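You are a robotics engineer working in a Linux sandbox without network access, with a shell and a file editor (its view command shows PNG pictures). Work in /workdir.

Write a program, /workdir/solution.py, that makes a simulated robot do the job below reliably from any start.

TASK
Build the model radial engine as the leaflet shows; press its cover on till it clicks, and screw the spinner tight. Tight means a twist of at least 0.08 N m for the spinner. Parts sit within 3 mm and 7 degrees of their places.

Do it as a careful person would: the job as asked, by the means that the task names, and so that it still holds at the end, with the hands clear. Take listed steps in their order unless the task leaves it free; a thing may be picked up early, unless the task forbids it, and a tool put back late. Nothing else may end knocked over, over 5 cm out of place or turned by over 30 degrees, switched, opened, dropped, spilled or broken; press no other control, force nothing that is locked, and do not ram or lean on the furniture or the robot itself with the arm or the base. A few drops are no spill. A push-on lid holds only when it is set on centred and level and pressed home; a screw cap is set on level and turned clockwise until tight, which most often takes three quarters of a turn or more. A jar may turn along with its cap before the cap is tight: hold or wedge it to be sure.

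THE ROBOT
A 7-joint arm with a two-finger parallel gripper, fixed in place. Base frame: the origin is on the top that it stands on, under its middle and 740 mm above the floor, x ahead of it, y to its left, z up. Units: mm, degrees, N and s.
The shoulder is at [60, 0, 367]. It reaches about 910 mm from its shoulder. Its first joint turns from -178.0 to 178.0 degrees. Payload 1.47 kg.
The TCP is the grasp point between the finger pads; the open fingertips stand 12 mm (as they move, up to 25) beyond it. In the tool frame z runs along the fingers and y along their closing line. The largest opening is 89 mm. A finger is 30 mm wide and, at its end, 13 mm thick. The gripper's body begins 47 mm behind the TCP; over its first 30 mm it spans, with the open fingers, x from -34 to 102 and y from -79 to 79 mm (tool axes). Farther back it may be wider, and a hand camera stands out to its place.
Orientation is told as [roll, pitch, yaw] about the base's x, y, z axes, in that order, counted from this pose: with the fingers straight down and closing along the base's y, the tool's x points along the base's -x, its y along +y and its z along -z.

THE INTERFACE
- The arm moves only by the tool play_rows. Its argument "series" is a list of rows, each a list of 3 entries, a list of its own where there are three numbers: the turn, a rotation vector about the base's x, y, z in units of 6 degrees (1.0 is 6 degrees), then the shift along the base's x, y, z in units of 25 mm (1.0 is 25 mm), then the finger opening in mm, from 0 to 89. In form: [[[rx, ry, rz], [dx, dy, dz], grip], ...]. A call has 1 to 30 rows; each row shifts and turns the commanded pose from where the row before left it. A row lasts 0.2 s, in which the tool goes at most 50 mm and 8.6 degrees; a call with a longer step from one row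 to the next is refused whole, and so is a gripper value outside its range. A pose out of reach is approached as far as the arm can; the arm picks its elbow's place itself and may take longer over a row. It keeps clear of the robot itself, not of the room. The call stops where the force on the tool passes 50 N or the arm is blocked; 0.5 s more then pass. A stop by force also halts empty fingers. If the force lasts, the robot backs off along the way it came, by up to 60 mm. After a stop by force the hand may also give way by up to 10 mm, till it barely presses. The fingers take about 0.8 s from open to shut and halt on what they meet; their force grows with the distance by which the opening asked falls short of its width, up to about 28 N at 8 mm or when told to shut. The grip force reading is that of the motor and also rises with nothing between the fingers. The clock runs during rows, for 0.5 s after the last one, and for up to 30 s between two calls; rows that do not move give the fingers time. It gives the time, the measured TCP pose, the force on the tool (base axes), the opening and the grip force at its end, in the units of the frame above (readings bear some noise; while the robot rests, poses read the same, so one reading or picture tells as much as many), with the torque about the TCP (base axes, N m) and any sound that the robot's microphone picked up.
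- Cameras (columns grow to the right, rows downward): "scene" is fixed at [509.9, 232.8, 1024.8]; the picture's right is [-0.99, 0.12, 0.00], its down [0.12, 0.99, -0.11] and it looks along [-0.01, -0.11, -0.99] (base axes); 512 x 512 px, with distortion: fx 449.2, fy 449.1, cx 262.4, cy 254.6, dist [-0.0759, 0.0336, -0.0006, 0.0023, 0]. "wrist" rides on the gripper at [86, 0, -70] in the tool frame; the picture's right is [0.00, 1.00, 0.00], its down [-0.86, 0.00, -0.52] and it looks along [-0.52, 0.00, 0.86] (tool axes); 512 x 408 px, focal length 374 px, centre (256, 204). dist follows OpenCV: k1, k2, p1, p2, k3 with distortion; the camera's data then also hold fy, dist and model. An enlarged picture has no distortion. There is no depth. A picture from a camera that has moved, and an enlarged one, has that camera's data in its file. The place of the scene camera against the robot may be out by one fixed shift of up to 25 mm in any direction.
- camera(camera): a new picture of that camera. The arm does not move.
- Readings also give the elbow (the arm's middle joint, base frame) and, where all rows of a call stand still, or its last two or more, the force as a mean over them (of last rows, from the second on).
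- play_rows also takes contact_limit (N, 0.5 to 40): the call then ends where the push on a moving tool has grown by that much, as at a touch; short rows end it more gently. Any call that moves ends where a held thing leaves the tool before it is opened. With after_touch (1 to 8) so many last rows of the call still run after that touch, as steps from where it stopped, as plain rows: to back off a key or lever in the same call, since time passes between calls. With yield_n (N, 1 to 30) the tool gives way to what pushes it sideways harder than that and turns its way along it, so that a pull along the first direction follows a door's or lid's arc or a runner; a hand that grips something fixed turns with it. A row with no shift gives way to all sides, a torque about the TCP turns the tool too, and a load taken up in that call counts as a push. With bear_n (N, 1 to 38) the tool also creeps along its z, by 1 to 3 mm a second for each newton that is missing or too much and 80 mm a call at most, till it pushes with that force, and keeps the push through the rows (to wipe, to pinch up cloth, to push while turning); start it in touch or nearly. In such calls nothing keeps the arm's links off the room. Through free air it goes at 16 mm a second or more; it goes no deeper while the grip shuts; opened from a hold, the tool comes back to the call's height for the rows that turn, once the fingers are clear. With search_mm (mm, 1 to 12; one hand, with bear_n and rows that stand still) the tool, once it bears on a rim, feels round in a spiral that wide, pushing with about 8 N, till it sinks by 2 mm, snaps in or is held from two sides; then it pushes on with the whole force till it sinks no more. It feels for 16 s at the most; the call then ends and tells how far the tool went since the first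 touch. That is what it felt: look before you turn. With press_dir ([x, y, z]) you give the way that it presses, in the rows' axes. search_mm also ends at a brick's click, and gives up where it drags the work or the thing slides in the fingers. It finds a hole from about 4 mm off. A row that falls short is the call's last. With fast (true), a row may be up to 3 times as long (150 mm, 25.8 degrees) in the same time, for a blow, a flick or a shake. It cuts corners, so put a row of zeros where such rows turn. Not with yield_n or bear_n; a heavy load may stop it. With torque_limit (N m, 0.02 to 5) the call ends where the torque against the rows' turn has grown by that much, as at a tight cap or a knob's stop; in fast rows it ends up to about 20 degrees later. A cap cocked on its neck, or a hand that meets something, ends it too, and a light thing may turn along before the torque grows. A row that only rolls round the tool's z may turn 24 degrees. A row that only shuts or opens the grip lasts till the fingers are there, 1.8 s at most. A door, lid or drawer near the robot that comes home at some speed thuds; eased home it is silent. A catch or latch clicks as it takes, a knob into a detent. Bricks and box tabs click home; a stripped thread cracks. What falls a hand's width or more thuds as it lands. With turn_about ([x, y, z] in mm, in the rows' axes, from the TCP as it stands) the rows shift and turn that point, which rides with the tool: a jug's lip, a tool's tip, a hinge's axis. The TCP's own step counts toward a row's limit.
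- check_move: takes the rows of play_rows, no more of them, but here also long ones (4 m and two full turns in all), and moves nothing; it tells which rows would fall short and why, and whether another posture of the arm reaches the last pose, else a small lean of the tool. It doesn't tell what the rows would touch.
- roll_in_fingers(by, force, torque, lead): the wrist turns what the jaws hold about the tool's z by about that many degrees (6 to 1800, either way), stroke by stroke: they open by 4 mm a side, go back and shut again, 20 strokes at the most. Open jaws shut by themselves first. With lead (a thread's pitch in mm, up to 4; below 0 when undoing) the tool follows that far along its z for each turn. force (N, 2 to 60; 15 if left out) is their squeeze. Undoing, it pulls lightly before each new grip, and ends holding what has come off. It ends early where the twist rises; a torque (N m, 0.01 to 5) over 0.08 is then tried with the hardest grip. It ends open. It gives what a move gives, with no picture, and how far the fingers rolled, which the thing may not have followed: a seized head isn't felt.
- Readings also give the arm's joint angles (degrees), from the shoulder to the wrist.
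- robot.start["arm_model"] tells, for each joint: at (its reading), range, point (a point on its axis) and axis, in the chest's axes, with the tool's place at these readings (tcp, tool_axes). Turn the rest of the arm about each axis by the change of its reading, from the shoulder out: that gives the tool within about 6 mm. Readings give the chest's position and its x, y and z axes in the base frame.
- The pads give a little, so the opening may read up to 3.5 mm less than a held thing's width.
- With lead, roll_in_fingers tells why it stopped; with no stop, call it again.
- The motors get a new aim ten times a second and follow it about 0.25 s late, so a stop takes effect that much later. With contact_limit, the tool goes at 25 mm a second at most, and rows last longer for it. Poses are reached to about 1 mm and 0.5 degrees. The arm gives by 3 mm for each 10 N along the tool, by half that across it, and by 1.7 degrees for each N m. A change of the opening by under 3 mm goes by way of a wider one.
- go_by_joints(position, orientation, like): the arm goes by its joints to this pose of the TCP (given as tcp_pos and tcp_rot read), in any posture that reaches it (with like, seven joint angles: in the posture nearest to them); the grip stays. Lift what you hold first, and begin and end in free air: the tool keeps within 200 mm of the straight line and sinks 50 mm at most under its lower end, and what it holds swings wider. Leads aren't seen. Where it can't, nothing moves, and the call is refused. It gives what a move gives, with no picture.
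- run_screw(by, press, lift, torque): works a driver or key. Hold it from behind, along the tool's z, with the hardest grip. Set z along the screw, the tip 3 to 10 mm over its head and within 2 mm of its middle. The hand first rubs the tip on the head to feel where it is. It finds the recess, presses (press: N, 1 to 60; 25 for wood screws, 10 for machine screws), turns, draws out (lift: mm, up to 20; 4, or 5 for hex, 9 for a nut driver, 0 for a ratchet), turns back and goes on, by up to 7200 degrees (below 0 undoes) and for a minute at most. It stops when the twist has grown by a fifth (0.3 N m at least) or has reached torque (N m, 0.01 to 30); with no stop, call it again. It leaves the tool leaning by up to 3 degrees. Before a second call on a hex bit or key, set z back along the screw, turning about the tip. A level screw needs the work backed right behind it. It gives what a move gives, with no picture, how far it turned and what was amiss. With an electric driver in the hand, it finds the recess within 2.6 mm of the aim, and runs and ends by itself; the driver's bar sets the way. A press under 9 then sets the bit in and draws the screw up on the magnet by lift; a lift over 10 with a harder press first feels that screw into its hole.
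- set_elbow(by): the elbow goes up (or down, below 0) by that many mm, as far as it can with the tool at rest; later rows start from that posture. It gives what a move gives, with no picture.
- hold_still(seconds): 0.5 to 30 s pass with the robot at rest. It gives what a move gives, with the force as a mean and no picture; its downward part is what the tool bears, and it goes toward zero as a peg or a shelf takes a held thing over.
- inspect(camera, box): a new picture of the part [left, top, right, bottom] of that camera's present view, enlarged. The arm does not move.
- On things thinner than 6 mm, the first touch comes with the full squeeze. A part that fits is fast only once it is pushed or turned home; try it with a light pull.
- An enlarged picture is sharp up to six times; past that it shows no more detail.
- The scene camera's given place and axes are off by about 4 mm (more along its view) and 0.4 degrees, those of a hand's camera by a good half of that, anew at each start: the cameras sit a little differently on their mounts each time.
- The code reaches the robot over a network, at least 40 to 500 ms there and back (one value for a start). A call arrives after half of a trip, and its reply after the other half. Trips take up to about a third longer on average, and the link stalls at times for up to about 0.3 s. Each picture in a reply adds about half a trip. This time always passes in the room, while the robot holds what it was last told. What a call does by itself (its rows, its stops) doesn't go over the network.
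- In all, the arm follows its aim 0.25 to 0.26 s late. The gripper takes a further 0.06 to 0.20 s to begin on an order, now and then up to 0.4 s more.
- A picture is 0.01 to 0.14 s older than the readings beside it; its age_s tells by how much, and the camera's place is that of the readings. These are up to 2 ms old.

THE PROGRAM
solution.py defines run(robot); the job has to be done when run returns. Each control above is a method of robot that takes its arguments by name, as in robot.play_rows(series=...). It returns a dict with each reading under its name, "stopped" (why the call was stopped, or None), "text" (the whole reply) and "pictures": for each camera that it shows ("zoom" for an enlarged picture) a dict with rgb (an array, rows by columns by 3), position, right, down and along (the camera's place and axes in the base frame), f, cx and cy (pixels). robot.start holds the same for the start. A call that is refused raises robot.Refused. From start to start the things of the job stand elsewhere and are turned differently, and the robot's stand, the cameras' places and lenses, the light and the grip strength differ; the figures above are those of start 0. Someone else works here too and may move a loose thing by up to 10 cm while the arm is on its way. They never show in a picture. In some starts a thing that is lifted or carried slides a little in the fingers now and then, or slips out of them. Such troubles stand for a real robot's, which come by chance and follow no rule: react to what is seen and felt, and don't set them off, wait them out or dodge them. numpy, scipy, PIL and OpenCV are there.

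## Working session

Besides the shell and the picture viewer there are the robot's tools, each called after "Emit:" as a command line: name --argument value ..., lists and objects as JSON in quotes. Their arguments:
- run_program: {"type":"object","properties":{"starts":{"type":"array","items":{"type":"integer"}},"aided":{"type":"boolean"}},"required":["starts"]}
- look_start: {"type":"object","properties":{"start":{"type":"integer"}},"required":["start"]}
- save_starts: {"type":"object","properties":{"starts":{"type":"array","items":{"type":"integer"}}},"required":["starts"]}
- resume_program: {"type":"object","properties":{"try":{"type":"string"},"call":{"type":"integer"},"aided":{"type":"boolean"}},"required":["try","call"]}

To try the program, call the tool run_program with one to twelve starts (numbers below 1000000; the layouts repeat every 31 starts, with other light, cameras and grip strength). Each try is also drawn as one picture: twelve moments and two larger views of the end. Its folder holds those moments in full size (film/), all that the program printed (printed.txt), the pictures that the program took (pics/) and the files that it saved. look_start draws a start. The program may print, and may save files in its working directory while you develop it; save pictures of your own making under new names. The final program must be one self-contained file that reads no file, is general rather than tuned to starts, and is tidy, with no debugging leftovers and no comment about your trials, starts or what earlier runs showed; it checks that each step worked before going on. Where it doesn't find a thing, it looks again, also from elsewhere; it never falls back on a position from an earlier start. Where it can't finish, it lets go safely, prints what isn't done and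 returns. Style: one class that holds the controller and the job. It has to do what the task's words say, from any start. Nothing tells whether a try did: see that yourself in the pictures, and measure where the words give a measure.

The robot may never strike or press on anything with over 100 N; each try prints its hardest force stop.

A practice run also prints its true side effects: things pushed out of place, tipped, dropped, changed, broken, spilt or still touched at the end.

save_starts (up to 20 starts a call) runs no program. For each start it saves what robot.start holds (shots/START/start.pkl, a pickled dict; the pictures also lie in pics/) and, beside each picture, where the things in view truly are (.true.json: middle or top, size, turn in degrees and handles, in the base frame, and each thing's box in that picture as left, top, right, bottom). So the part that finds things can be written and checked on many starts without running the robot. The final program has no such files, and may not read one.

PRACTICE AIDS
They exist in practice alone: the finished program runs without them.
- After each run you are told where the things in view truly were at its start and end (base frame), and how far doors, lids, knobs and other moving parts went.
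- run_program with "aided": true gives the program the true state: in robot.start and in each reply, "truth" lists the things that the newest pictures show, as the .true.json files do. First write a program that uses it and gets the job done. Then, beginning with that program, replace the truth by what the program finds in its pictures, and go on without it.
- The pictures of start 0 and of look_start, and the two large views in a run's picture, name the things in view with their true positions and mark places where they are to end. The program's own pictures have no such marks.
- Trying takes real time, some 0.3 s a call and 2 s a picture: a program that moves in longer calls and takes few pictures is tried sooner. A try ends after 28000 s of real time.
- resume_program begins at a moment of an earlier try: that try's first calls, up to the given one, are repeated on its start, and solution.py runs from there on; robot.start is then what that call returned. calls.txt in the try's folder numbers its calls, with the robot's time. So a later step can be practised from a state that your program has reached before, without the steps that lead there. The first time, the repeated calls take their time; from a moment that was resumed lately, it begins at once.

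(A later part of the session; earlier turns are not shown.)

```bash
cd /workdir && cat src/a_geom.py src/b_kit.py
```

```text
import contextlib
import functools
import itertools
from types import SimpleNamespace as Record

import cv2
import numpy as np
from scipy import ndimage
from scipy.spatial import ConvexHull, cKDTree
from scipy.spatial.transform import Rotation

# ---------------------------------------------------------------- poses (4 x 4; mm, degrees)

X, Y, Z = np.eye(3)


def unit(v):
    v = np.asarray(v, float)
    return v / np.maximum(np.linalg.norm(v, axis=-1, keepdims=True), 1e-12)


def shift(x, y=None, z=None):
    pose = np.eye(4)
    pose[:3, 3] = x if y is None else (x, y, z)
    return pose


def turn(rotvec, about=(0, 0, 0)):
    pose = np.eye(4)
    pose[:3, :3] = Rotation.from_rotvec(np.asarray(rotvec, float), degrees=True).as_matrix()
    pose[:3, 3] = about - pose[:3, :3] @ about
    return pose


def inverse(pose):
    out = np.eye(4)
    out[:3, :3] = pose[:3, :3].T
    out[:3, 3] = -pose[:3, :3].T @ pose[:3, 3]
    return out


def apply(pose, points):
    return np.asarray(points, float) @ pose[:3, :3].T + pose[:3, 3]


def rotvec_between(a, b):
    """The turn, about the base axes, that takes pose a to pose b."""
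    return Rotation.from_matrix(b[:3, :3] @ a[:3, :3].T).as_rotvec(degrees=True)


def swing(a, b):
    """The least turn that takes direction a to direction b."""
    axis = np.cross(a, b)
    return unit(axis) * np.degrees(np.arctan2(np.linalg.norm(axis), np.dot(a, b)))


def angle(a, b):
    return float(np.degrees(np.arccos(np.clip(np.dot(unit(a), unit(b)), -1, 1))))


def wrap(degrees, period=360.0):
    return (degrees + period / 2) % period - period / 2


def heading(v):
    return float(np.degrees(np.arctan2(v[1], v[0])))


def level(degrees):
    return np.array([np.cos(np.radians(degrees)), np.sin(np.radians(degrees)), 0.0])


def distance(a, b):
    return float(np.linalg.norm(np.asarray(a, float) - b))


# ---------------------------------------------------------------- shapes


def convex(points):
    """A convex solid as (corners, outward triangles)."""
    points = np.asarray(points, float)
    hull = ConvexHull(points)
    faces = hull.simplices.copy()
    a, b, c = points[faces].transpose(1, 0, 2)
    inward = np.sum(np.cross(b - a, c - a) * hull.equations[:, :3], axis=1) < 0
    faces[inward] = faces[inward, ::-1]
    return points, faces


def block(xs, ys, zs, bevel=0.0):
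    corners = np.array(list(itertools.product(xs, ys, zs)), float)
    if not bevel:
        return convex(corners)
    inward = np.sign(corners.mean(0) - corners) * bevel
    return convex(np.vstack([corners + inward * (1 - axis) for axis in np.eye(3)]))


def loft(sections):
    """A solid through a closed run of closed sections that have the same number of corners."""
    sections = np.asarray(sections, float)
    rings, sides = sections.shape[:2]
    i, k = np.meshgrid(np.arange(rings), np.arange(sides), indexing="ij")
    a, b, c, d = (((i + di) % rings * sides + (k + dk) % sides).ravel()
                  for di, dk in ((0, 0), (0, 1), (1, 1), (1, 0)))
    return sections.reshape(-1, 3), np.vstack([np.c_[a, b, c], np.c_[a, c, d]])


def lathe(profile, sides=48):
    """A solid turned about z; its profile of (radius, z) runs up the outside and down the inside."""
    ring = np.array([level(360 * k / sides) for k in range(sides)])
    return loft([ring * max(r, 1e-3) + Z * z for r, z in profile])


def rod(start, end, radius, sides=16):
    start, end = np.asarray(start, float), np.asarray(end, float)
    ring = apply(turn(swing(Z, unit(end - start))), [level(360 * k / sides) * radius for k in range(sides)])
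    return convex(np.vstack([ring + start, ring + end]))


def moved(pose, solid):
    return apply(pose, solid[0]), solid[1]


def shape(solids, spacing=2.0, crease=28.0):
    """Triangles of the solids, and sample points on their edges with the two faces' normals."""
    triangles, points, tangents, normals = [], [], [], []
    for corners, faces in solids:
        tri = corners[faces]
        cross = np.cross(tri[:, 1] - tri[:, 0], tri[:, 2] - tri[:, 0])
        triangles.append(tri[np.linalg.norm(cross, axis=1) > 0.02])
        ends = np.sort(np.vstack([faces[:, [0, 1]], faces[:, [1, 2]], faces[:, [2, 0]]]), axis=1)
        order = np.lexsort(ends.T)
        pairs = unit(cross)[order % len(faces)].reshape(-1, 2, 3)
        for (a, b), pair in zip(corners[ends[order][::2]], pairs):
            length = distance(a, b)
            if length > 0.2 and pair[0] @ pair[1] < 0.9999:
                n = int(length / spacing + 0.83) or 1
                points += [a + (b - a) * (k + 0.5) / n for k in range(n)]
                tangents += [(b - a) / length] * n
                normals += [pair] * n
    normals = np.array(normals)
    sharp = np.sum(normals[:, 0] * normals[:, 1], axis=1) < np.cos(np.radians(crease))
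    return Record(triangles=np.vstack(triangles), points=np.array(points), tangents=np.array(tangents),
                  normals=normals, sharp=sharp)


def joined(placed):
    """One shape out of several (pose, shape) pairs."""
    return Record(triangles=np.vstack([apply(pose, m.triangles) for pose, m in placed]),
                  points=np.vstack([apply(pose, m.points) for pose, m in placed]),
                  tangents=np.vstack([m.tangents @ pose[:3, :3].T for pose, m in placed]),
                  normals=np.vstack([m.normals @ pose[:3, :3].T for pose, m in placed]),
                  sharp=np.concatenate([m.sharp for _, m in placed]))


# ---------------------------------------------------------------- the kit
# The engine's frame lies on the mat under the shaft; its x points through the slot that faces the leaflet.

MAT_TOP = 10.0
MAT_X, MAT_Y = (-134.7, 176.2), (-298.0, 298.3)
PLINTH_TOP, SLOT_FLOOR, CASE_TOP, SHAFT_TOP = 16.0, 34.0, 56.0, 116.0
COVER_TOP, PIN_TOP, PIN_CIRCLE = 65.5, 77.9, 17.6
ORDER = (["exhaust ring"] + ["cylinder"] * 7 + ["cover", "ignition ring"] + ["small gear"] * 3
         + ["large gear", "housing", "propeller", "hub plate", "spinner"])
SEAT_HEIGHT = {"exhaust ring": PLINTH_TOP, "cylinder": 35.1, "cover": CASE_TOP, "ignition ring": 58.1, "small gear": COVER_TOP,
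               "large gear": COVER_TOP, "housing": COVER_TOP, "propeller": 88.7, "hub plate": 99.6, "spinner": 103.7}
ENTRY_HEIGHT = {"exhaust ring": CASE_TOP, "cylinder": CASE_TOP, "ignition ring": COVER_TOP, "small gear": PIN_TOP}


def crankcase_solids():
    slope = np.tan(np.pi / 7)
    sevenths = [turn(Z * 360 * k / 7) for k in range(7)]
    core = ((23.0, SLOT_FLOOR), (23.0, CASE_TOP - 1.3), (21.85, CASE_TOP))
    posts = [convex([(x, side * y, z) for z, b in ((SLOT_FLOOR, 0), (CASE_TOP - 1.25, 0), (CASE_TOP - 0.25, 1.2))
                     for x, y in ((27 + b, 6.4 + b), (33, 6.4 + b), (33, 33 * slope), (27 + b, (27 + b) * slope))])
             for side in (1, -1)]
    return [block((-54.6, 54.6), (-54.6, 54.6), (6.5, PLINTH_TOP)),
            lathe([(0, PLINTH_TOP), (36.6, PLINTH_TOP), (36.6, SLOT_FLOOR), (0, SLOT_FLOOR)]),
            convex([apply(t, (r, r * slope, z)) for t in sevenths for r, z in core]),
            lathe([(0, CASE_TOP), (4, CASE_TOP), (4, SHAFT_TOP - 1), (3, SHAFT_TOP), (0, SHAFT_TOP)], 24),
            *[moved(t, post) for t in sevenths for post in posts]]


def cylinder_solids():
    """Its x runs from the T-shaped foot to the rocker boxes, which are on top."""
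    foot = convex([(x, side * (9 - b), z) for x in (-27, -23.8) for side in (1, -1) for z, b in ((0, 1), (1, 0), (19.2, 0))])
    solids = [foot, block((-23.8, -16.8), (-6, 6), (3.8, 15.7)), block((-16.8, -14.5), (-10.95, 10.95), (0, 19.3)),
              rod((-14.5, 0, 10), (9.7, 0, 10), 9.95, 24), rod((9.7, 0, 10), (18.6, 0, 10), 9.95, 24)]
    for side in (1, -1):
        solids += [block((19.8, 27.4), (side * 2.0, side * 9.5), (10.2, 21.2), 1.0),
                   rod((-14.5, side * 4.0, 20.2), (19.8, side * 6.2, 20.2), 0.7, 6)]
    return solids


def propeller_solids():
    stations = [(11, 0.01, 0), (11, 5.9, -0.3), (30, 9.2, 2.9), (62, 11.2, 2.5), (92, 7.2, 1.1), (100, 3, 0.5), (100, 0.01, 0)]
    blade = loft([[(x, w, 5.8 + rise), (x, 0, 5.8 + w / 9), (x, -w, 5.8 - rise), (x, 0, 5.8 - w / 9)] for x, w, rise in stations])
    return [tube(4.4, 11.95, 10.9), blade, moved(turn(Z * 180), blade)]


def tube(bore, radius, height, sides=48):
    return lathe([(bore, 0), (radius, 0), (radius, height), (bore, height)], sides)


def kit_part(name, solids, period, cue, match, tilt, rests=(), crease=28.0, raised=0.0):
    """period: the turn about z after which the part looks the same (0 for a round one); cue: how it shows; match: the least
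    that its edges match a picture of it; tilt: how far it may lean on the mat's edge; rests: turns to its other ways of lying; raised: it lies on rails."""
    corners = np.vstack([solid[0] for solid in solids])
    radius = np.linalg.norm(corners[:, :2], axis=1).max()
    spacing = np.clip(radius / 18, 1.0, 2.0)
    middle, foot = Z * corners[:, 2].max() / 2, np.abs(corners[corners[:, 2] < 0.5, 1]).max()
    model = shape(solids, spacing, crease)
    return Record(name=name, period=period, cue=cue, match=match, tilt=tilt, raised=raised, radius=radius, middle=middle,
                  topple=0.6 * np.degrees(np.arctan2(foot, middle[2])), rests=[np.eye(4)] + [turn(rest) for rest in rests],
                  turns=np.array([turn(Z * yaw) for yaw in range(0, 360, period or 15)]),
                  model=model, rough=shape(solids, 2 * spacing, crease), grasps=grasps_of(name, model))


def build_kit():
    exhaust = [tube(37.7, 45.85, 11.7, 64)] + [block((s * 44, s * 67.8), (-6, 6), (0, 12), 1.0) for s in (1, -1)]
    ignition = [lathe([(30.5, 0), (38, 0), (38, 8.2), (33.6, 8.2), (33.6, 1.1), (30.5, 1.1)], 64)]
    ignition += [block((s * 37.3, s * 53.7), (-6.2, 6.2), (0, 11.6), 0.6) for s in (1, -1)]
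    cover = [lathe([(4.4, 0), (35.5, 0), (35.5, 2.1), (29.85, 2.1), (29.85, 9.5), (4.4, 9.5)], 64)]
    pin = lathe([(0, 9.5), (2.55, 9.5), (2.55, 21.1), (1.8, 21.9), (0, 21.9)], 16)
    cover += [moved(shift(level(120 * k) * PIN_CIRCLE), pin) for k in range(3)]
    housing = lathe([(4.35, 0), (29.4, 0), (29.4, 13.8), (26.5, 17.7), (22.6, 19.7), (13, 22), (4.35, 23.2)], 64)
    spinner = lathe([(0, 0), (12.85, 0), (13.1, 13.2), (10, 21.6), (4.2, 27), (0, 27.1)])
    parts = [kit_part("exhaust ring", exhaust, 180, "warm", 0.3, 12), kit_part("ignition ring", ignition, 180, "warm", 0.3, 16),
             kit_part("propeller", propeller_solids(), 180, "warm", 0.4, 8), kit_part("housing", [housing], 0, "blue", 0.25, 20, crease=40),
             kit_part("spinner", [spinner], 0, "red", 0.3, 40, [Y * 90], crease=60), kit_part("cover", cover, 120, "pale", 0.3, 16),
             kit_part("cylinder", cylinder_solids(), 360, "busy", 0.22, 36, [X * 90, X * -90]),
             kit_part("hub plate", [tube(4.6, 12.9, 4.1)], 0, "solid", 0.4, 24, raised=7.0),
             kit_part("large gear", [tube(4.4, 9.15, 10, 36)], 0, "solid", 0.3, 60, [Y * 90]),
             kit_part("small gear", [tube(2.86, 6.76, 10, 36)], 0, "busy", 0.3, 60, [Y * 90])]
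    return {part.name: part for part in parts}


MAT = shape([block(MAT_X, MAT_Y, (-MAT_TOP, 0))], 5.0)
FRAME = shape([block((-62, 62), (-62, 62), (0, 6.5))], 5.0)
RAILS = shape([block((120, 150), (-9, 21), (0, 6.8))], 5.0)
LEAFLET_HALF, LEAFLET_TOP = 214.0, 240.0
LEAFLET = shape([block((x, x + 6), (-LEAFLET_HALF, LEAFLET_HALF), (0, x + 8)) for x in np.arange(0, LEAFLET_TOP, 6)], 50.0)
```

```bash
cd /workdir && cat src/c_vision.py src/d_hand.py
```

```text
# ---------------------------------------------------------------- fitting shapes to pictures

UPRIGHT = np.diag([0, 0, 1e4, 1e4, 1e4, 0])


def make_view(picture, error=np.zeros(6), hiding=None):
    """A picture with its camera; error is the camera's shift and turn on its mount, hiding the fingers."""
    axes = np.array([picture["right"], picture["down"], picture["along"]], float)
    u, _, vt = np.linalg.svd(axes)
    axes = u @ vt
    tone = np.sqrt(np.asarray(picture["rgb"], np.float32) + 8) * 16
    return Record(picture=picture, rgb=np.asarray(picture["rgb"], np.uint8), hiding=hiding,
                  tone=cv2.GaussianBlur(tone, (0, 0), 0.8), f=float(picture["f"]),
                  centre=np.array([picture["cx"], picture["cy"]], float) - 0.5,
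                  eye=picture["position"] + error[:3] @ axes, axes=turn(error[3:])[:3, :3] @ axes)


def project(view, points):
    local = (points - view.eye) @ view.axes.T
    return local[..., :2] / np.maximum(local[..., 2:], 1.0) * view.f + view.centre


def pixels(image, uv):
    uv = np.asarray(uv, np.float32)
    return cv2.remap(image, uv[..., 0], uv[..., 1], cv2.INTER_LINEAR, borderMode=cv2.BORDER_REPLICATE)


def hidden(eye, points, triangles, slack=0.4):
    """Which points lie behind one of the triangles, seen from eye."""
    a, b, c = (triangles - eye).transpose(1, 0, 2)
    normal = np.cross(b - a, c - a)
    depth = np.sum(normal * a, axis=1)
    front = depth < 0
    a, b, c = a[front], b[front], c[front]
    rays = (points - eye).astype(np.float32)
    hit = rays @ np.cross(a, b).T.astype(np.float32) <= 0
    hit &= rays @ np.cross(b, c).T.astype(np.float32) <= 0
    hit &= rays @ np.cross(c, a).T.astype(np.float32) <= 0
    i, j = np.nonzero(hit)
    facing = np.minimum(np.sum(rays[i] * normal[front][j], axis=1), -1e-9)
    ahead = (1 - depth[front][j] / facing) * np.linalg.norm(rays[i], axis=1) > slack
    return np.bincount(i[ahead], minlength=len(points)) > 0


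def outline(model, eye, exact=True):
    """Indices of the edge samples that show from eye, which is given in the model's frame."""
    facing = np.einsum("nij,nj->ni", model.normals, unit(eye - model.points))
    rim = facing[:, 0] * facing[:, 1] < 0
    index = np.nonzero(np.where(model.sharp, facing.max(1) > 0.03, rim))[0]
    return index[~hidden(eye, model.points[index], model.triangles)] if exact else index


def find_edges(model, pose, view, reach):
    """For each edge sample in sight: the steps of colour within reach (mm) across its edge."""
    index = outline(model, apply(inverse(pose), view.eye))
    points = apply(pose, model.points[index])
    uv = project(view, points)
    along = project(view, points + 0.1 * model.tangents[index] @ pose[:3, :3].T) - uv
    scale = view.f / distance(pose[:3, 3], view.eye)
    keep = np.all((uv > 3) & (uv < np.array(view.rgb.shape[1::-1]) - 4), axis=1)
    keep &= np.linalg.norm(along, axis=1) > 0.02 * scale
    if view.hiding is not None and keep.any():
        keep &= ~hidden(view.eye, points, view.hiding)
    if keep.sum() < 5:
        return None
    index, uv, along = index[keep], uv[keep], unit(along[keep])
    across = along[:, ::-1] * (1, -1)
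    steps = np.arange(-np.ceil(reach * scale) - 3, np.ceil(reach * scale) + 4)
    line = uv[:, None] + steps[:, None] * across[:, None]
    strip = np.array([pixels(view.tone, line + k * along[:, None]) for k in (-2, 0, 2)])
    slope = np.linalg.norm(strip.mean(0)[:, 2:] - strip.mean(0)[:, :-2], axis=2) / 2
    skew = np.linalg.norm(strip[2] - strip[0], axis=2)[:, 1:-1] / 4
    left, mid, right = slope[:, :-2], slope[:, 1:-1], slope[:, 2:]
    strength = mid ** 2 / (mid ** 2 + 36 + 12 * skew[:, 1:-1] ** 2) * ((mid > left) & (mid >= right))
    offsets = steps[2:-2] + np.clip((left - right) / np.minimum(2 * (left + right - 2 * mid), -1e-6), -0.5, 0.5)
    best = np.argsort(-strength, axis=1)[:, :8]
    return Record(points=model.points[index], uv=uv, across=across, scale=scale,
                  offsets=np.take_along_axis(offsets, best, 1), strength=np.take_along_axis(strength, best, 1))


def edge_terms(edges, pose, view, sigma):
    """Misses (mm), weights, world points and the misses' gradients for one view's edges."""
    points = apply(pose, edges.points)
    now = np.sum((project(view, points) - edges.uv) * edges.across, axis=1)
    gaps = (edges.offsets - now[:, None]) / edges.scale
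    sigma = max(sigma, 0.7 / edges.scale)
    pull = edges.strength * np.exp(-0.5 * (gaps / sigma) ** 2)
    miss = np.sum(pull ** 2 * gaps, axis=1) / (np.sum(pull ** 2, axis=1) + 1e-12)
    local = (points - view.eye) @ view.axes.T
    gradient = np.c_[edges.across, -np.sum(edges.across * local[:, :2], axis=1) / local[:, 2]]
    gradient *= view.f / edges.scale / local[:, 2:]
    return miss, pull.max(1), points, gradient @ view.axes


def nudged(pose, step):
    return shift(step[:3]) @ turn(step[3:], pose[:3, 3]) @ pose


def fit(model, pose, views, sigmas=(1.2, 0.6, 0.3, 0.15), prior=None):
    """Pull a pose onto the pictures' edges. prior: (pose, 6 x 6 information). Gives pose and match (0 to 1)."""
    match = 0.0
    for sigma in sigmas:
        seen = [(e, v) for v in views if (e := find_edges(model, pose, v, 3 * sigma)) is not None]
        if not seen:
            return pose, 0.0
        for _ in range(5):
            miss, weight, points, gradient = map(np.concatenate, zip(*[edge_terms(e, pose, v, sigma) for e, v in seen]))
            rows = np.c_[gradient, np.radians(np.cross(points - pose[:3, 3], gradient))]
            trust = weight / (4 * sigma) ** 2
            lhs, rhs = rows.T @ (rows * trust[:, None]) + np.diag([0.02] * 3 + [0.01] * 3), rows.T @ (trust * miss)
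            if prior is not None:
                lhs += prior[1]
                rhs += prior[1] @ np.r_[prior[0][:3, 3] - pose[:3, 3], rotvec_between(pose, prior[0])]
            pose = nudged(pose, 1.3 * np.linalg.solve(lhs, rhs))
        match = float(weight.mean())
    return pose, match


def rough_mounting(model, pose, centre, pictures):
    """An upright model's pose and the camera's shift on its mount, from where each picture alone shows the model."""
    rows, places = [np.c_[np.zeros((3, 2)), 0.1 * np.eye(3)]], [np.zeros(3)]
    for view in map(make_view, pictures):
        seen, match = fit(model, search(model, [pose], [view], centre, 12, 0.7)[0], [view], prior=(pose, UPRIGHT))
        ray = centre - view.eye
        rows.append(match * np.c_[np.eye(2), (np.outer(ray / ray[2], Z) - np.eye(3))[:2] @ view.axes.T])
        places.append(match * (seen - pose)[:2, 3])
    answer = np.linalg.lstsq(np.vstack(rows), np.concatenate(places), rcond=None)[0]
    return shift(*answer[:2], 0) @ pose, np.r_[answer[2:], 0, 0, 0]


def calibrate(model, pose, error, pictures, sigmas=(0.8, 0.4, 0.2, 0.12)):
    """Fit an upright model at a known height together with the hand camera's mounting error."""
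    free = [0, 1, 5, 6, 7, 8, 9, 10, 11]
    belief = np.r_[np.zeros(6), np.full(3, 1 / 3.0 ** 2), np.full(3, 1 / 0.25 ** 2)]
    for sigma in sigmas:
        edges = [find_edges(model, pose, make_view(p, error), 3 * sigma) for p in pictures]
        for _ in range(5):
            lhs, rhs, weights = np.diag(belief + 1e-3), -belief * np.r_[np.zeros(6), error], []
            for seen, picture in zip(edges, pictures):
                if seen is None:
                    continue
                view = make_view(picture, error)
                miss, weight, points, gradient = edge_terms(seen, pose, view, sigma)
                rows = np.c_[gradient, np.radians(np.cross(points - pose[:3, 3], gradient)), -gradient @ view.axes.T,
                             np.radians(np.cross(points - view.eye, gradient)) @ view.axes.T]
                trust = weight / (6 * sigma) ** 2
                lhs += rows.T @ (rows * trust[:, None])
                rhs += rows.T @ (trust * miss)
                weights.append(weight)
            step = np.zeros(12)
            step[free] = 1.3 * np.linalg.solve(lhs[np.ix_(free, free)], rhs[free])
            pose, error = nudged(pose, step[:6]), error + step[6:]
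    return pose, error, float(np.concatenate(weights).mean()) if weights else 0.0


def plane_picture(view, frame, xs, ys, image=None):
    """The picture laid onto the plane z = 0 of frame (rows along ys), and where the camera saw that plane."""
    points = apply(frame, np.dstack([*np.meshgrid(xs, ys), np.zeros((len(ys), len(xs)))]))
    uv = project(view, points)
    inside = np.all((uv >= 0) & (uv <= np.array(view.rgb.shape[1::-1]) - 1), axis=2)
    return pixels(view.rgb if image is None else image, uv), inside & ((points - view.eye) @ view.axes[2] > 0)


def edge_maps(view, centre, half, cell):
    """On the level plane through centre: how near each cell is to an edge of each of twelve directions."""
    steps = np.arange(-half, half + 1) * cell
    blur = max(0.4 * cell * view.f / distance(centre, view.eye), 0.3)
    flat, inside = plane_picture(view, shift(centre), steps, steps, cv2.GaussianBlur(view.tone, (0, 0), blur))
    gx, gy = cv2.Sobel(flat, cv2.CV_32F, 1, 0) / 8, cv2.Sobel(flat, cv2.CV_32F, 0, 1) / 8
    xx, yy, xy = np.sum(gx * gx, 2), np.sum(gy * gy, 2), np.sum(gx * gy, 2)
    energy, normal = xx + yy, 0.5 * np.arctan2(2 * xy, xx - yy)
    strength = energy / (energy + 50) * ndimage.binary_erosion(inside, iterations=2)
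    maps = [strength * np.cos(normal - np.pi * (k / 12 + 0.5)) ** 12 for k in range(12)]
    return np.array([cv2.GaussianBlur(cv2.dilate(m.astype(np.float32), np.ones((3, 3))), (0, 0), 1.0) for m in maps])


def search(model, guesses, views, centre, span, cell, keep=6):
    """Slide each guessed pose over a level square of +-span; gives the poses that cover most edges."""
    size = np.linalg.norm(apply(guesses[0], model.points) - centre, axis=1).max()
    reach, half = int(span / cell), int((span + 1.4 * size + 8) / cell)
    windows = [np.lib.stride_tricks.sliding_window_view(edge_maps(v, centre, half, cell), (2 * reach + 1,) * 2, (1, 2))
               for v in views]
    found = []
    for guess in guesses:
        total, count = np.zeros((2 * reach + 1,) * 2, np.float32), 0
        for view, window in zip(views, windows):
            index = outline(model, apply(inverse(guess), view.eye))
            points = apply(guess, model.points[index])
            ends = np.array([points, points + model.tangents[index] @ guess[:3, :3].T]) - view.eye
            ends = (view.eye + ends * (centre[2] - view.eye[2]) / ends[..., 2:] - centre)[..., :2] / cell
            way = ends[1] - ends[0]
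            bins = np.rint(np.arctan2(way[:, 1], way[:, 0]) * 12 / np.pi).astype(int) % 12
            column, row = np.clip(np.rint(ends[0]).astype(int) + half - reach, 0, 2 * (half - reach)).T
            total += window[bins, row, column].sum(0)
            count += len(index)
        row, column = np.unravel_index(total.argmax(), total.shape)
        found.append((total.max() / max(count, 1), shift((column - reach) * cell, (row - reach) * cell, 0) @ guess))
    return [pose for _, pose in sorted(found, key=lambda entry: -entry[0])[:keep]]


def greenness(rgb):
    red, green, blue = np.moveaxis(rgb.astype(np.float32), -1, 0)
    return (green - red - 2 * np.maximum(blue - 1.15 * green, 0)) / (red + green + 10)


def find_mat(views):
    """The engine's frame, roughly and up to a half turn, from the green mat round it; and how well that fits."""
    steps = np.arange(-1100, 1101, 5.0)
    votes = np.zeros((len(steps),) * 2, np.float32)
    for view in views:
        flat, inside = plane_picture(view, shift(0, 0, MAT_TOP), steps, steps, cv2.blur(view.rgb, (3, 3)))
        votes = np.where(inside & (greenness(flat) > 0.1), 1, np.where(inside & (votes == 0), -1, votes)).astype(np.float32)
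    grid = np.dstack([*np.meshgrid(*[np.arange(-400, 401, 5.0)] * 2), np.zeros((161, 161))])
    best = (-1.0, np.eye(4))
    for yaw in range(0, 360, 3):
        x, y, _ = np.moveaxis(apply(turn(-Z * yaw), grid), -1, 0)
        outside = np.maximum.reduce([MAT_X[0] - x, x - MAT_X[1], MAT_Y[0] - y, y - MAT_Y[1]])
        stencil = np.where((outside < 0) & (np.maximum(abs(x), abs(y)) > 61), 1.0, -1.0 * (outside < 40))
        score = cv2.filter2D(votes, -1, stencil.astype(np.float32), borderType=cv2.BORDER_CONSTANT) / np.abs(stencil).sum()
        row, column = np.unravel_index(score.argmax(), score.shape)
        if score.max() > best[0]:
            best = (float(score.max()), shift(steps[column], steps[row], MAT_TOP) @ turn(Z * yaw))
    return best[1], best[0]


# ---------------------------------------------------------------- the arm, the hand and the room they need

SHOULDER = np.array([60.0, 0.0, 367.0])
FINGERS_DOWN = np.diag([-1.0, 1.0, -1.0, 1.0])
STAND_X, STAND_Y, STAND_Z, PEDESTAL = (-127.0, 157.0), (-127.0, 227.0), (53.0, 107.0), 138.0
STAND = shape([block(STAND_X, STAND_Y, STAND_Z), rod(0 * Z, STAND_Z[0] * Z, PEDESTAL - 12, 24)], 50.0)
FULL_OPENING, RELEASE, LIFT = 89.0, 5.0, 14.0


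def pose_of(position, orientation):
    pose = shift(position)
    pose[:3, :3] = Rotation.from_euler("xyz", orientation, degrees=True).as_matrix()
    return pose @ FINGERS_DOWN


def camera_pose(picture):
    view = make_view({**picture, "rgb": np.zeros((2, 2, 3))})
    pose = shift(view.eye)
    pose[:3, :3] = view.axes.T
    return pose


def polar(hands):
    """Radius, bearing and height round the first joint; sideways and inward lean; spin (180: camera outward)."""
    offset, x, z = hands[..., :3, 3] - SHOULDER, hands[..., :3, 0], hands[..., :3, 2]
    bearing = np.arctan2(offset[..., 1], offset[..., 0])
    lean, way = np.degrees(np.arccos(np.clip(-z[..., 2], -1, 1))), np.arctan2(z[..., 1], z[..., 0]) - bearing
    back = -x - (z - Z) * x[..., 2:] / np.maximum(1 - z[..., 2:], 1e-6)
    spin = np.degrees(np.arctan2(back[..., 1], back[..., 0]) - bearing) % 360
    return np.stack([np.hypot(offset[..., 0], offset[..., 1]), np.degrees(bearing), hands[..., 2, 3],
                     lean * np.sin(way), -lean * np.cos(way), spin], -1)


def from_polar(q):
    place = SHOULDER * (1, 1, 0) + level(q[1]) * q[0] + Z * q[2]
    return shift(place) @ turn(Z * q[1]) @ turn((q[3], q[4], 0)) @ turn(Z * q[5]) @ FINGERS_DOWN


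def wrist_of(hands):
    """The wrist's centre, which lies off the tool's axis in the plane of the arm."""
    z = hands[..., :3, 2]
    flange = hands[..., :3, 3] - 247 * z
    return flange - 76 * unit(np.cross(z, np.cross(Z, flange - SHOULDER)))


def strain(hands):
    """How awkward poses are for the arm; infinite where they are out of reach."""
    _, bearing, _, sideways, inward, spin = np.moveaxis(polar(hands), -1, 0)
    wrist = wrist_of(hands) - SHOULDER
    stretch = np.linalg.norm(wrist, axis=-1)
    ahead = wrist[..., 0] * np.cos(np.radians(bearing)) + wrist[..., 1] * np.sin(np.radians(bearing))
    spare = 168 - abs(spin - 180) - abs(sideways) * np.interp(stretch, (200, 450), (1.6, 0.4))
    cost = (np.maximum(np.maximum(stretch - 590, 210 - stretch), 0) / 25 + np.maximum(40 - spare, 0) / 25 + abs(spin - 180) / 400
            + (sideways / 20) ** 2 + (inward / 45) ** 2)
    return np.where((140 < stretch) & (stretch < 636) & (ahead > 90) & (spare > 0) & (abs(sideways) < 48), cost, np.inf)


def fingertip(opening):
    """How far the fingertips stand beyond the TCP; the fingers swing on a linkage."""
    return 25.4 - 50.5 + np.sqrt(50.5 ** 2 - (opening / 2 - 10) ** 2)


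def skin(xs, ys, zs, spacing):
    """Points on the faces of a box."""
    axes = [np.linspace(a, b, int(abs(b - a) / spacing) + 2) for a, b in (xs, ys, zs)]
    grid = np.stack(np.meshgrid(*axes, indexing="ij"), -1)
    outer = np.ones(grid.shape[:3], bool)
    outer[1:-1, 1:-1, 1:-1] = False
    return grid[outer]


@functools.lru_cache(maxsize=None)
def hand_points(width, opening):
    """The room that the hand takes while it shuts from opening to width, in the tool's frame; fingertips first."""
    tip = max(fingertip(width), fingertip(opening))
    half = np.vstack([skin((-15, 15), (width / 2, opening / 2 + 13), (tip - 9, tip), 4),
                      skin((-15, 15), (width / 2, opening / 2 + 14), (tip - 38, tip - 14), 7),
                      skin((-15, 15), (width / 2, opening / 2 + 24), (tip - 48, tip - 43), 8),
                      skin((-15, 15), (opening / 2, min(opening / 2 + 34, 80)), (-47, min(tip - 53, -35)), 9),
                      skin((-9, 9), (50, 81), (-90, -45), 9), skin((-29, 29), (0, 52), (-55, -47), 8),
                      skin((-36, 36), (0, 52), (-150, -77), 16), skin((-57, -32), (0, 25), (-120, -80), 9),
                      skin((36, 80), (0, 7), (-125, -88), 9),
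                      apply(shift(86, 0, -70) @ turn(Y * -31), skin((-19, 15), (0, 17), (-28, 2), 7))])
    half = half[np.argsort(-half[:, 2], kind="stable")]
    rings = [level(a) * r + Z * z for a in range(0, 360, 30) for r, z in ((52, -165), (45, -200), (45, -240), (45, -290))]
    return np.vstack([np.stack([half, half * (1, -1, 1)], 1).reshape(-1, 3), rings]).astype(np.float32)


def finger_faces(hand, opening):
    """Triangles round both fingers, a little oversize: what they hide from the camera."""
    tip = fingertip(opening) + 0.6
    fingers = [block((-15.8, 15.8), (s * (opening / 2 - 0.4), s * (opening / 2 + 30)), (-47, tip)) for s in (1, -1)]
    return apply(hand, np.vstack([corners[faces] for corners, faces in fingers]))


def height_map(placed):
    """The heights of some (pose, shape) pairs, in cells of 1 mm round the base."""
    heights = np.zeros((2000, 2000), np.float32)
    triangles = np.vstack([apply(pose, model.triangles) for pose, model in placed])
    triangles = triangles[np.cross(triangles[:, 1] - triangles[:, 0], triangles[:, 2] - triangles[:, 0])[:, 2] > 0.01]
    for corners in triangles[np.argsort(triangles[:, :, 2].max(1))]:
        cv2.fillConvexPoly(heights, np.rint((corners[:, :2] + 1000) * 8).astype(np.int32), float(corners[:, 2].max()), shift=3)
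    return heights


def widened(heights, by):
    return cv2.dilate(heights, cv2.getStructuringElement(cv2.MORPH_ELLIPSE, (2 * by + 1,) * 2))


def clearance(heights, points, overhang=False):
    """The least height of the points over the map and the robot's stand, whose plate overhangs its foot."""
    x, y, z = np.moveaxis(points, -1, 0)
    column, row = (np.clip(v + 1000.5, 0, 1999).astype(np.int32) for v in (x, y))
    stand = (x > STAND_X[0]) & (x < STAND_X[1]) & (y > STAND_Y[0]) & (y < STAND_Y[1])
    if overhang:
        stand &= (z > STAND_Z[0]) | (x * x + y * y < PEDESTAL ** 2)
    return np.min(z - np.maximum(heights[row, column], stand * np.float32(STAND_Z[1])), axis=-1)


def spread(poses, points):
    """The points as each of the poses carries them."""
    poses = np.asarray(poses, np.float32)
    return np.asarray(points, np.float32) @ np.swapaxes(poses[..., :3, :3], -1, -2) + poses[..., None, :3, 3]


def hand_clearance(heights, hands, points, overhang=False):
    underside = np.array([level(a) * r - Z * d for a in range(0, 360, 30) for r, d in ((25, 62), (50, 55), (75, 30))])
    return np.minimum(clearance(heights, spread(hands, points), overhang), clearance(heights, wrist_of(hands)[..., None, :] + underside))


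def line(start, end, step, turn_step=7.0):
    """Poses along the straight way from start (left out) to end."""
    spin = rotvec_between(start, end)
    count = int(max(distance(start[:3, 3], end[:3, 3]) / step, np.linalg.norm(spin) / turn_step)) + 1
    return [nudged(start, np.r_[end[:3, 3] - start[:3, 3], spin] * (k + 1) / count) for k in range(count)]
```

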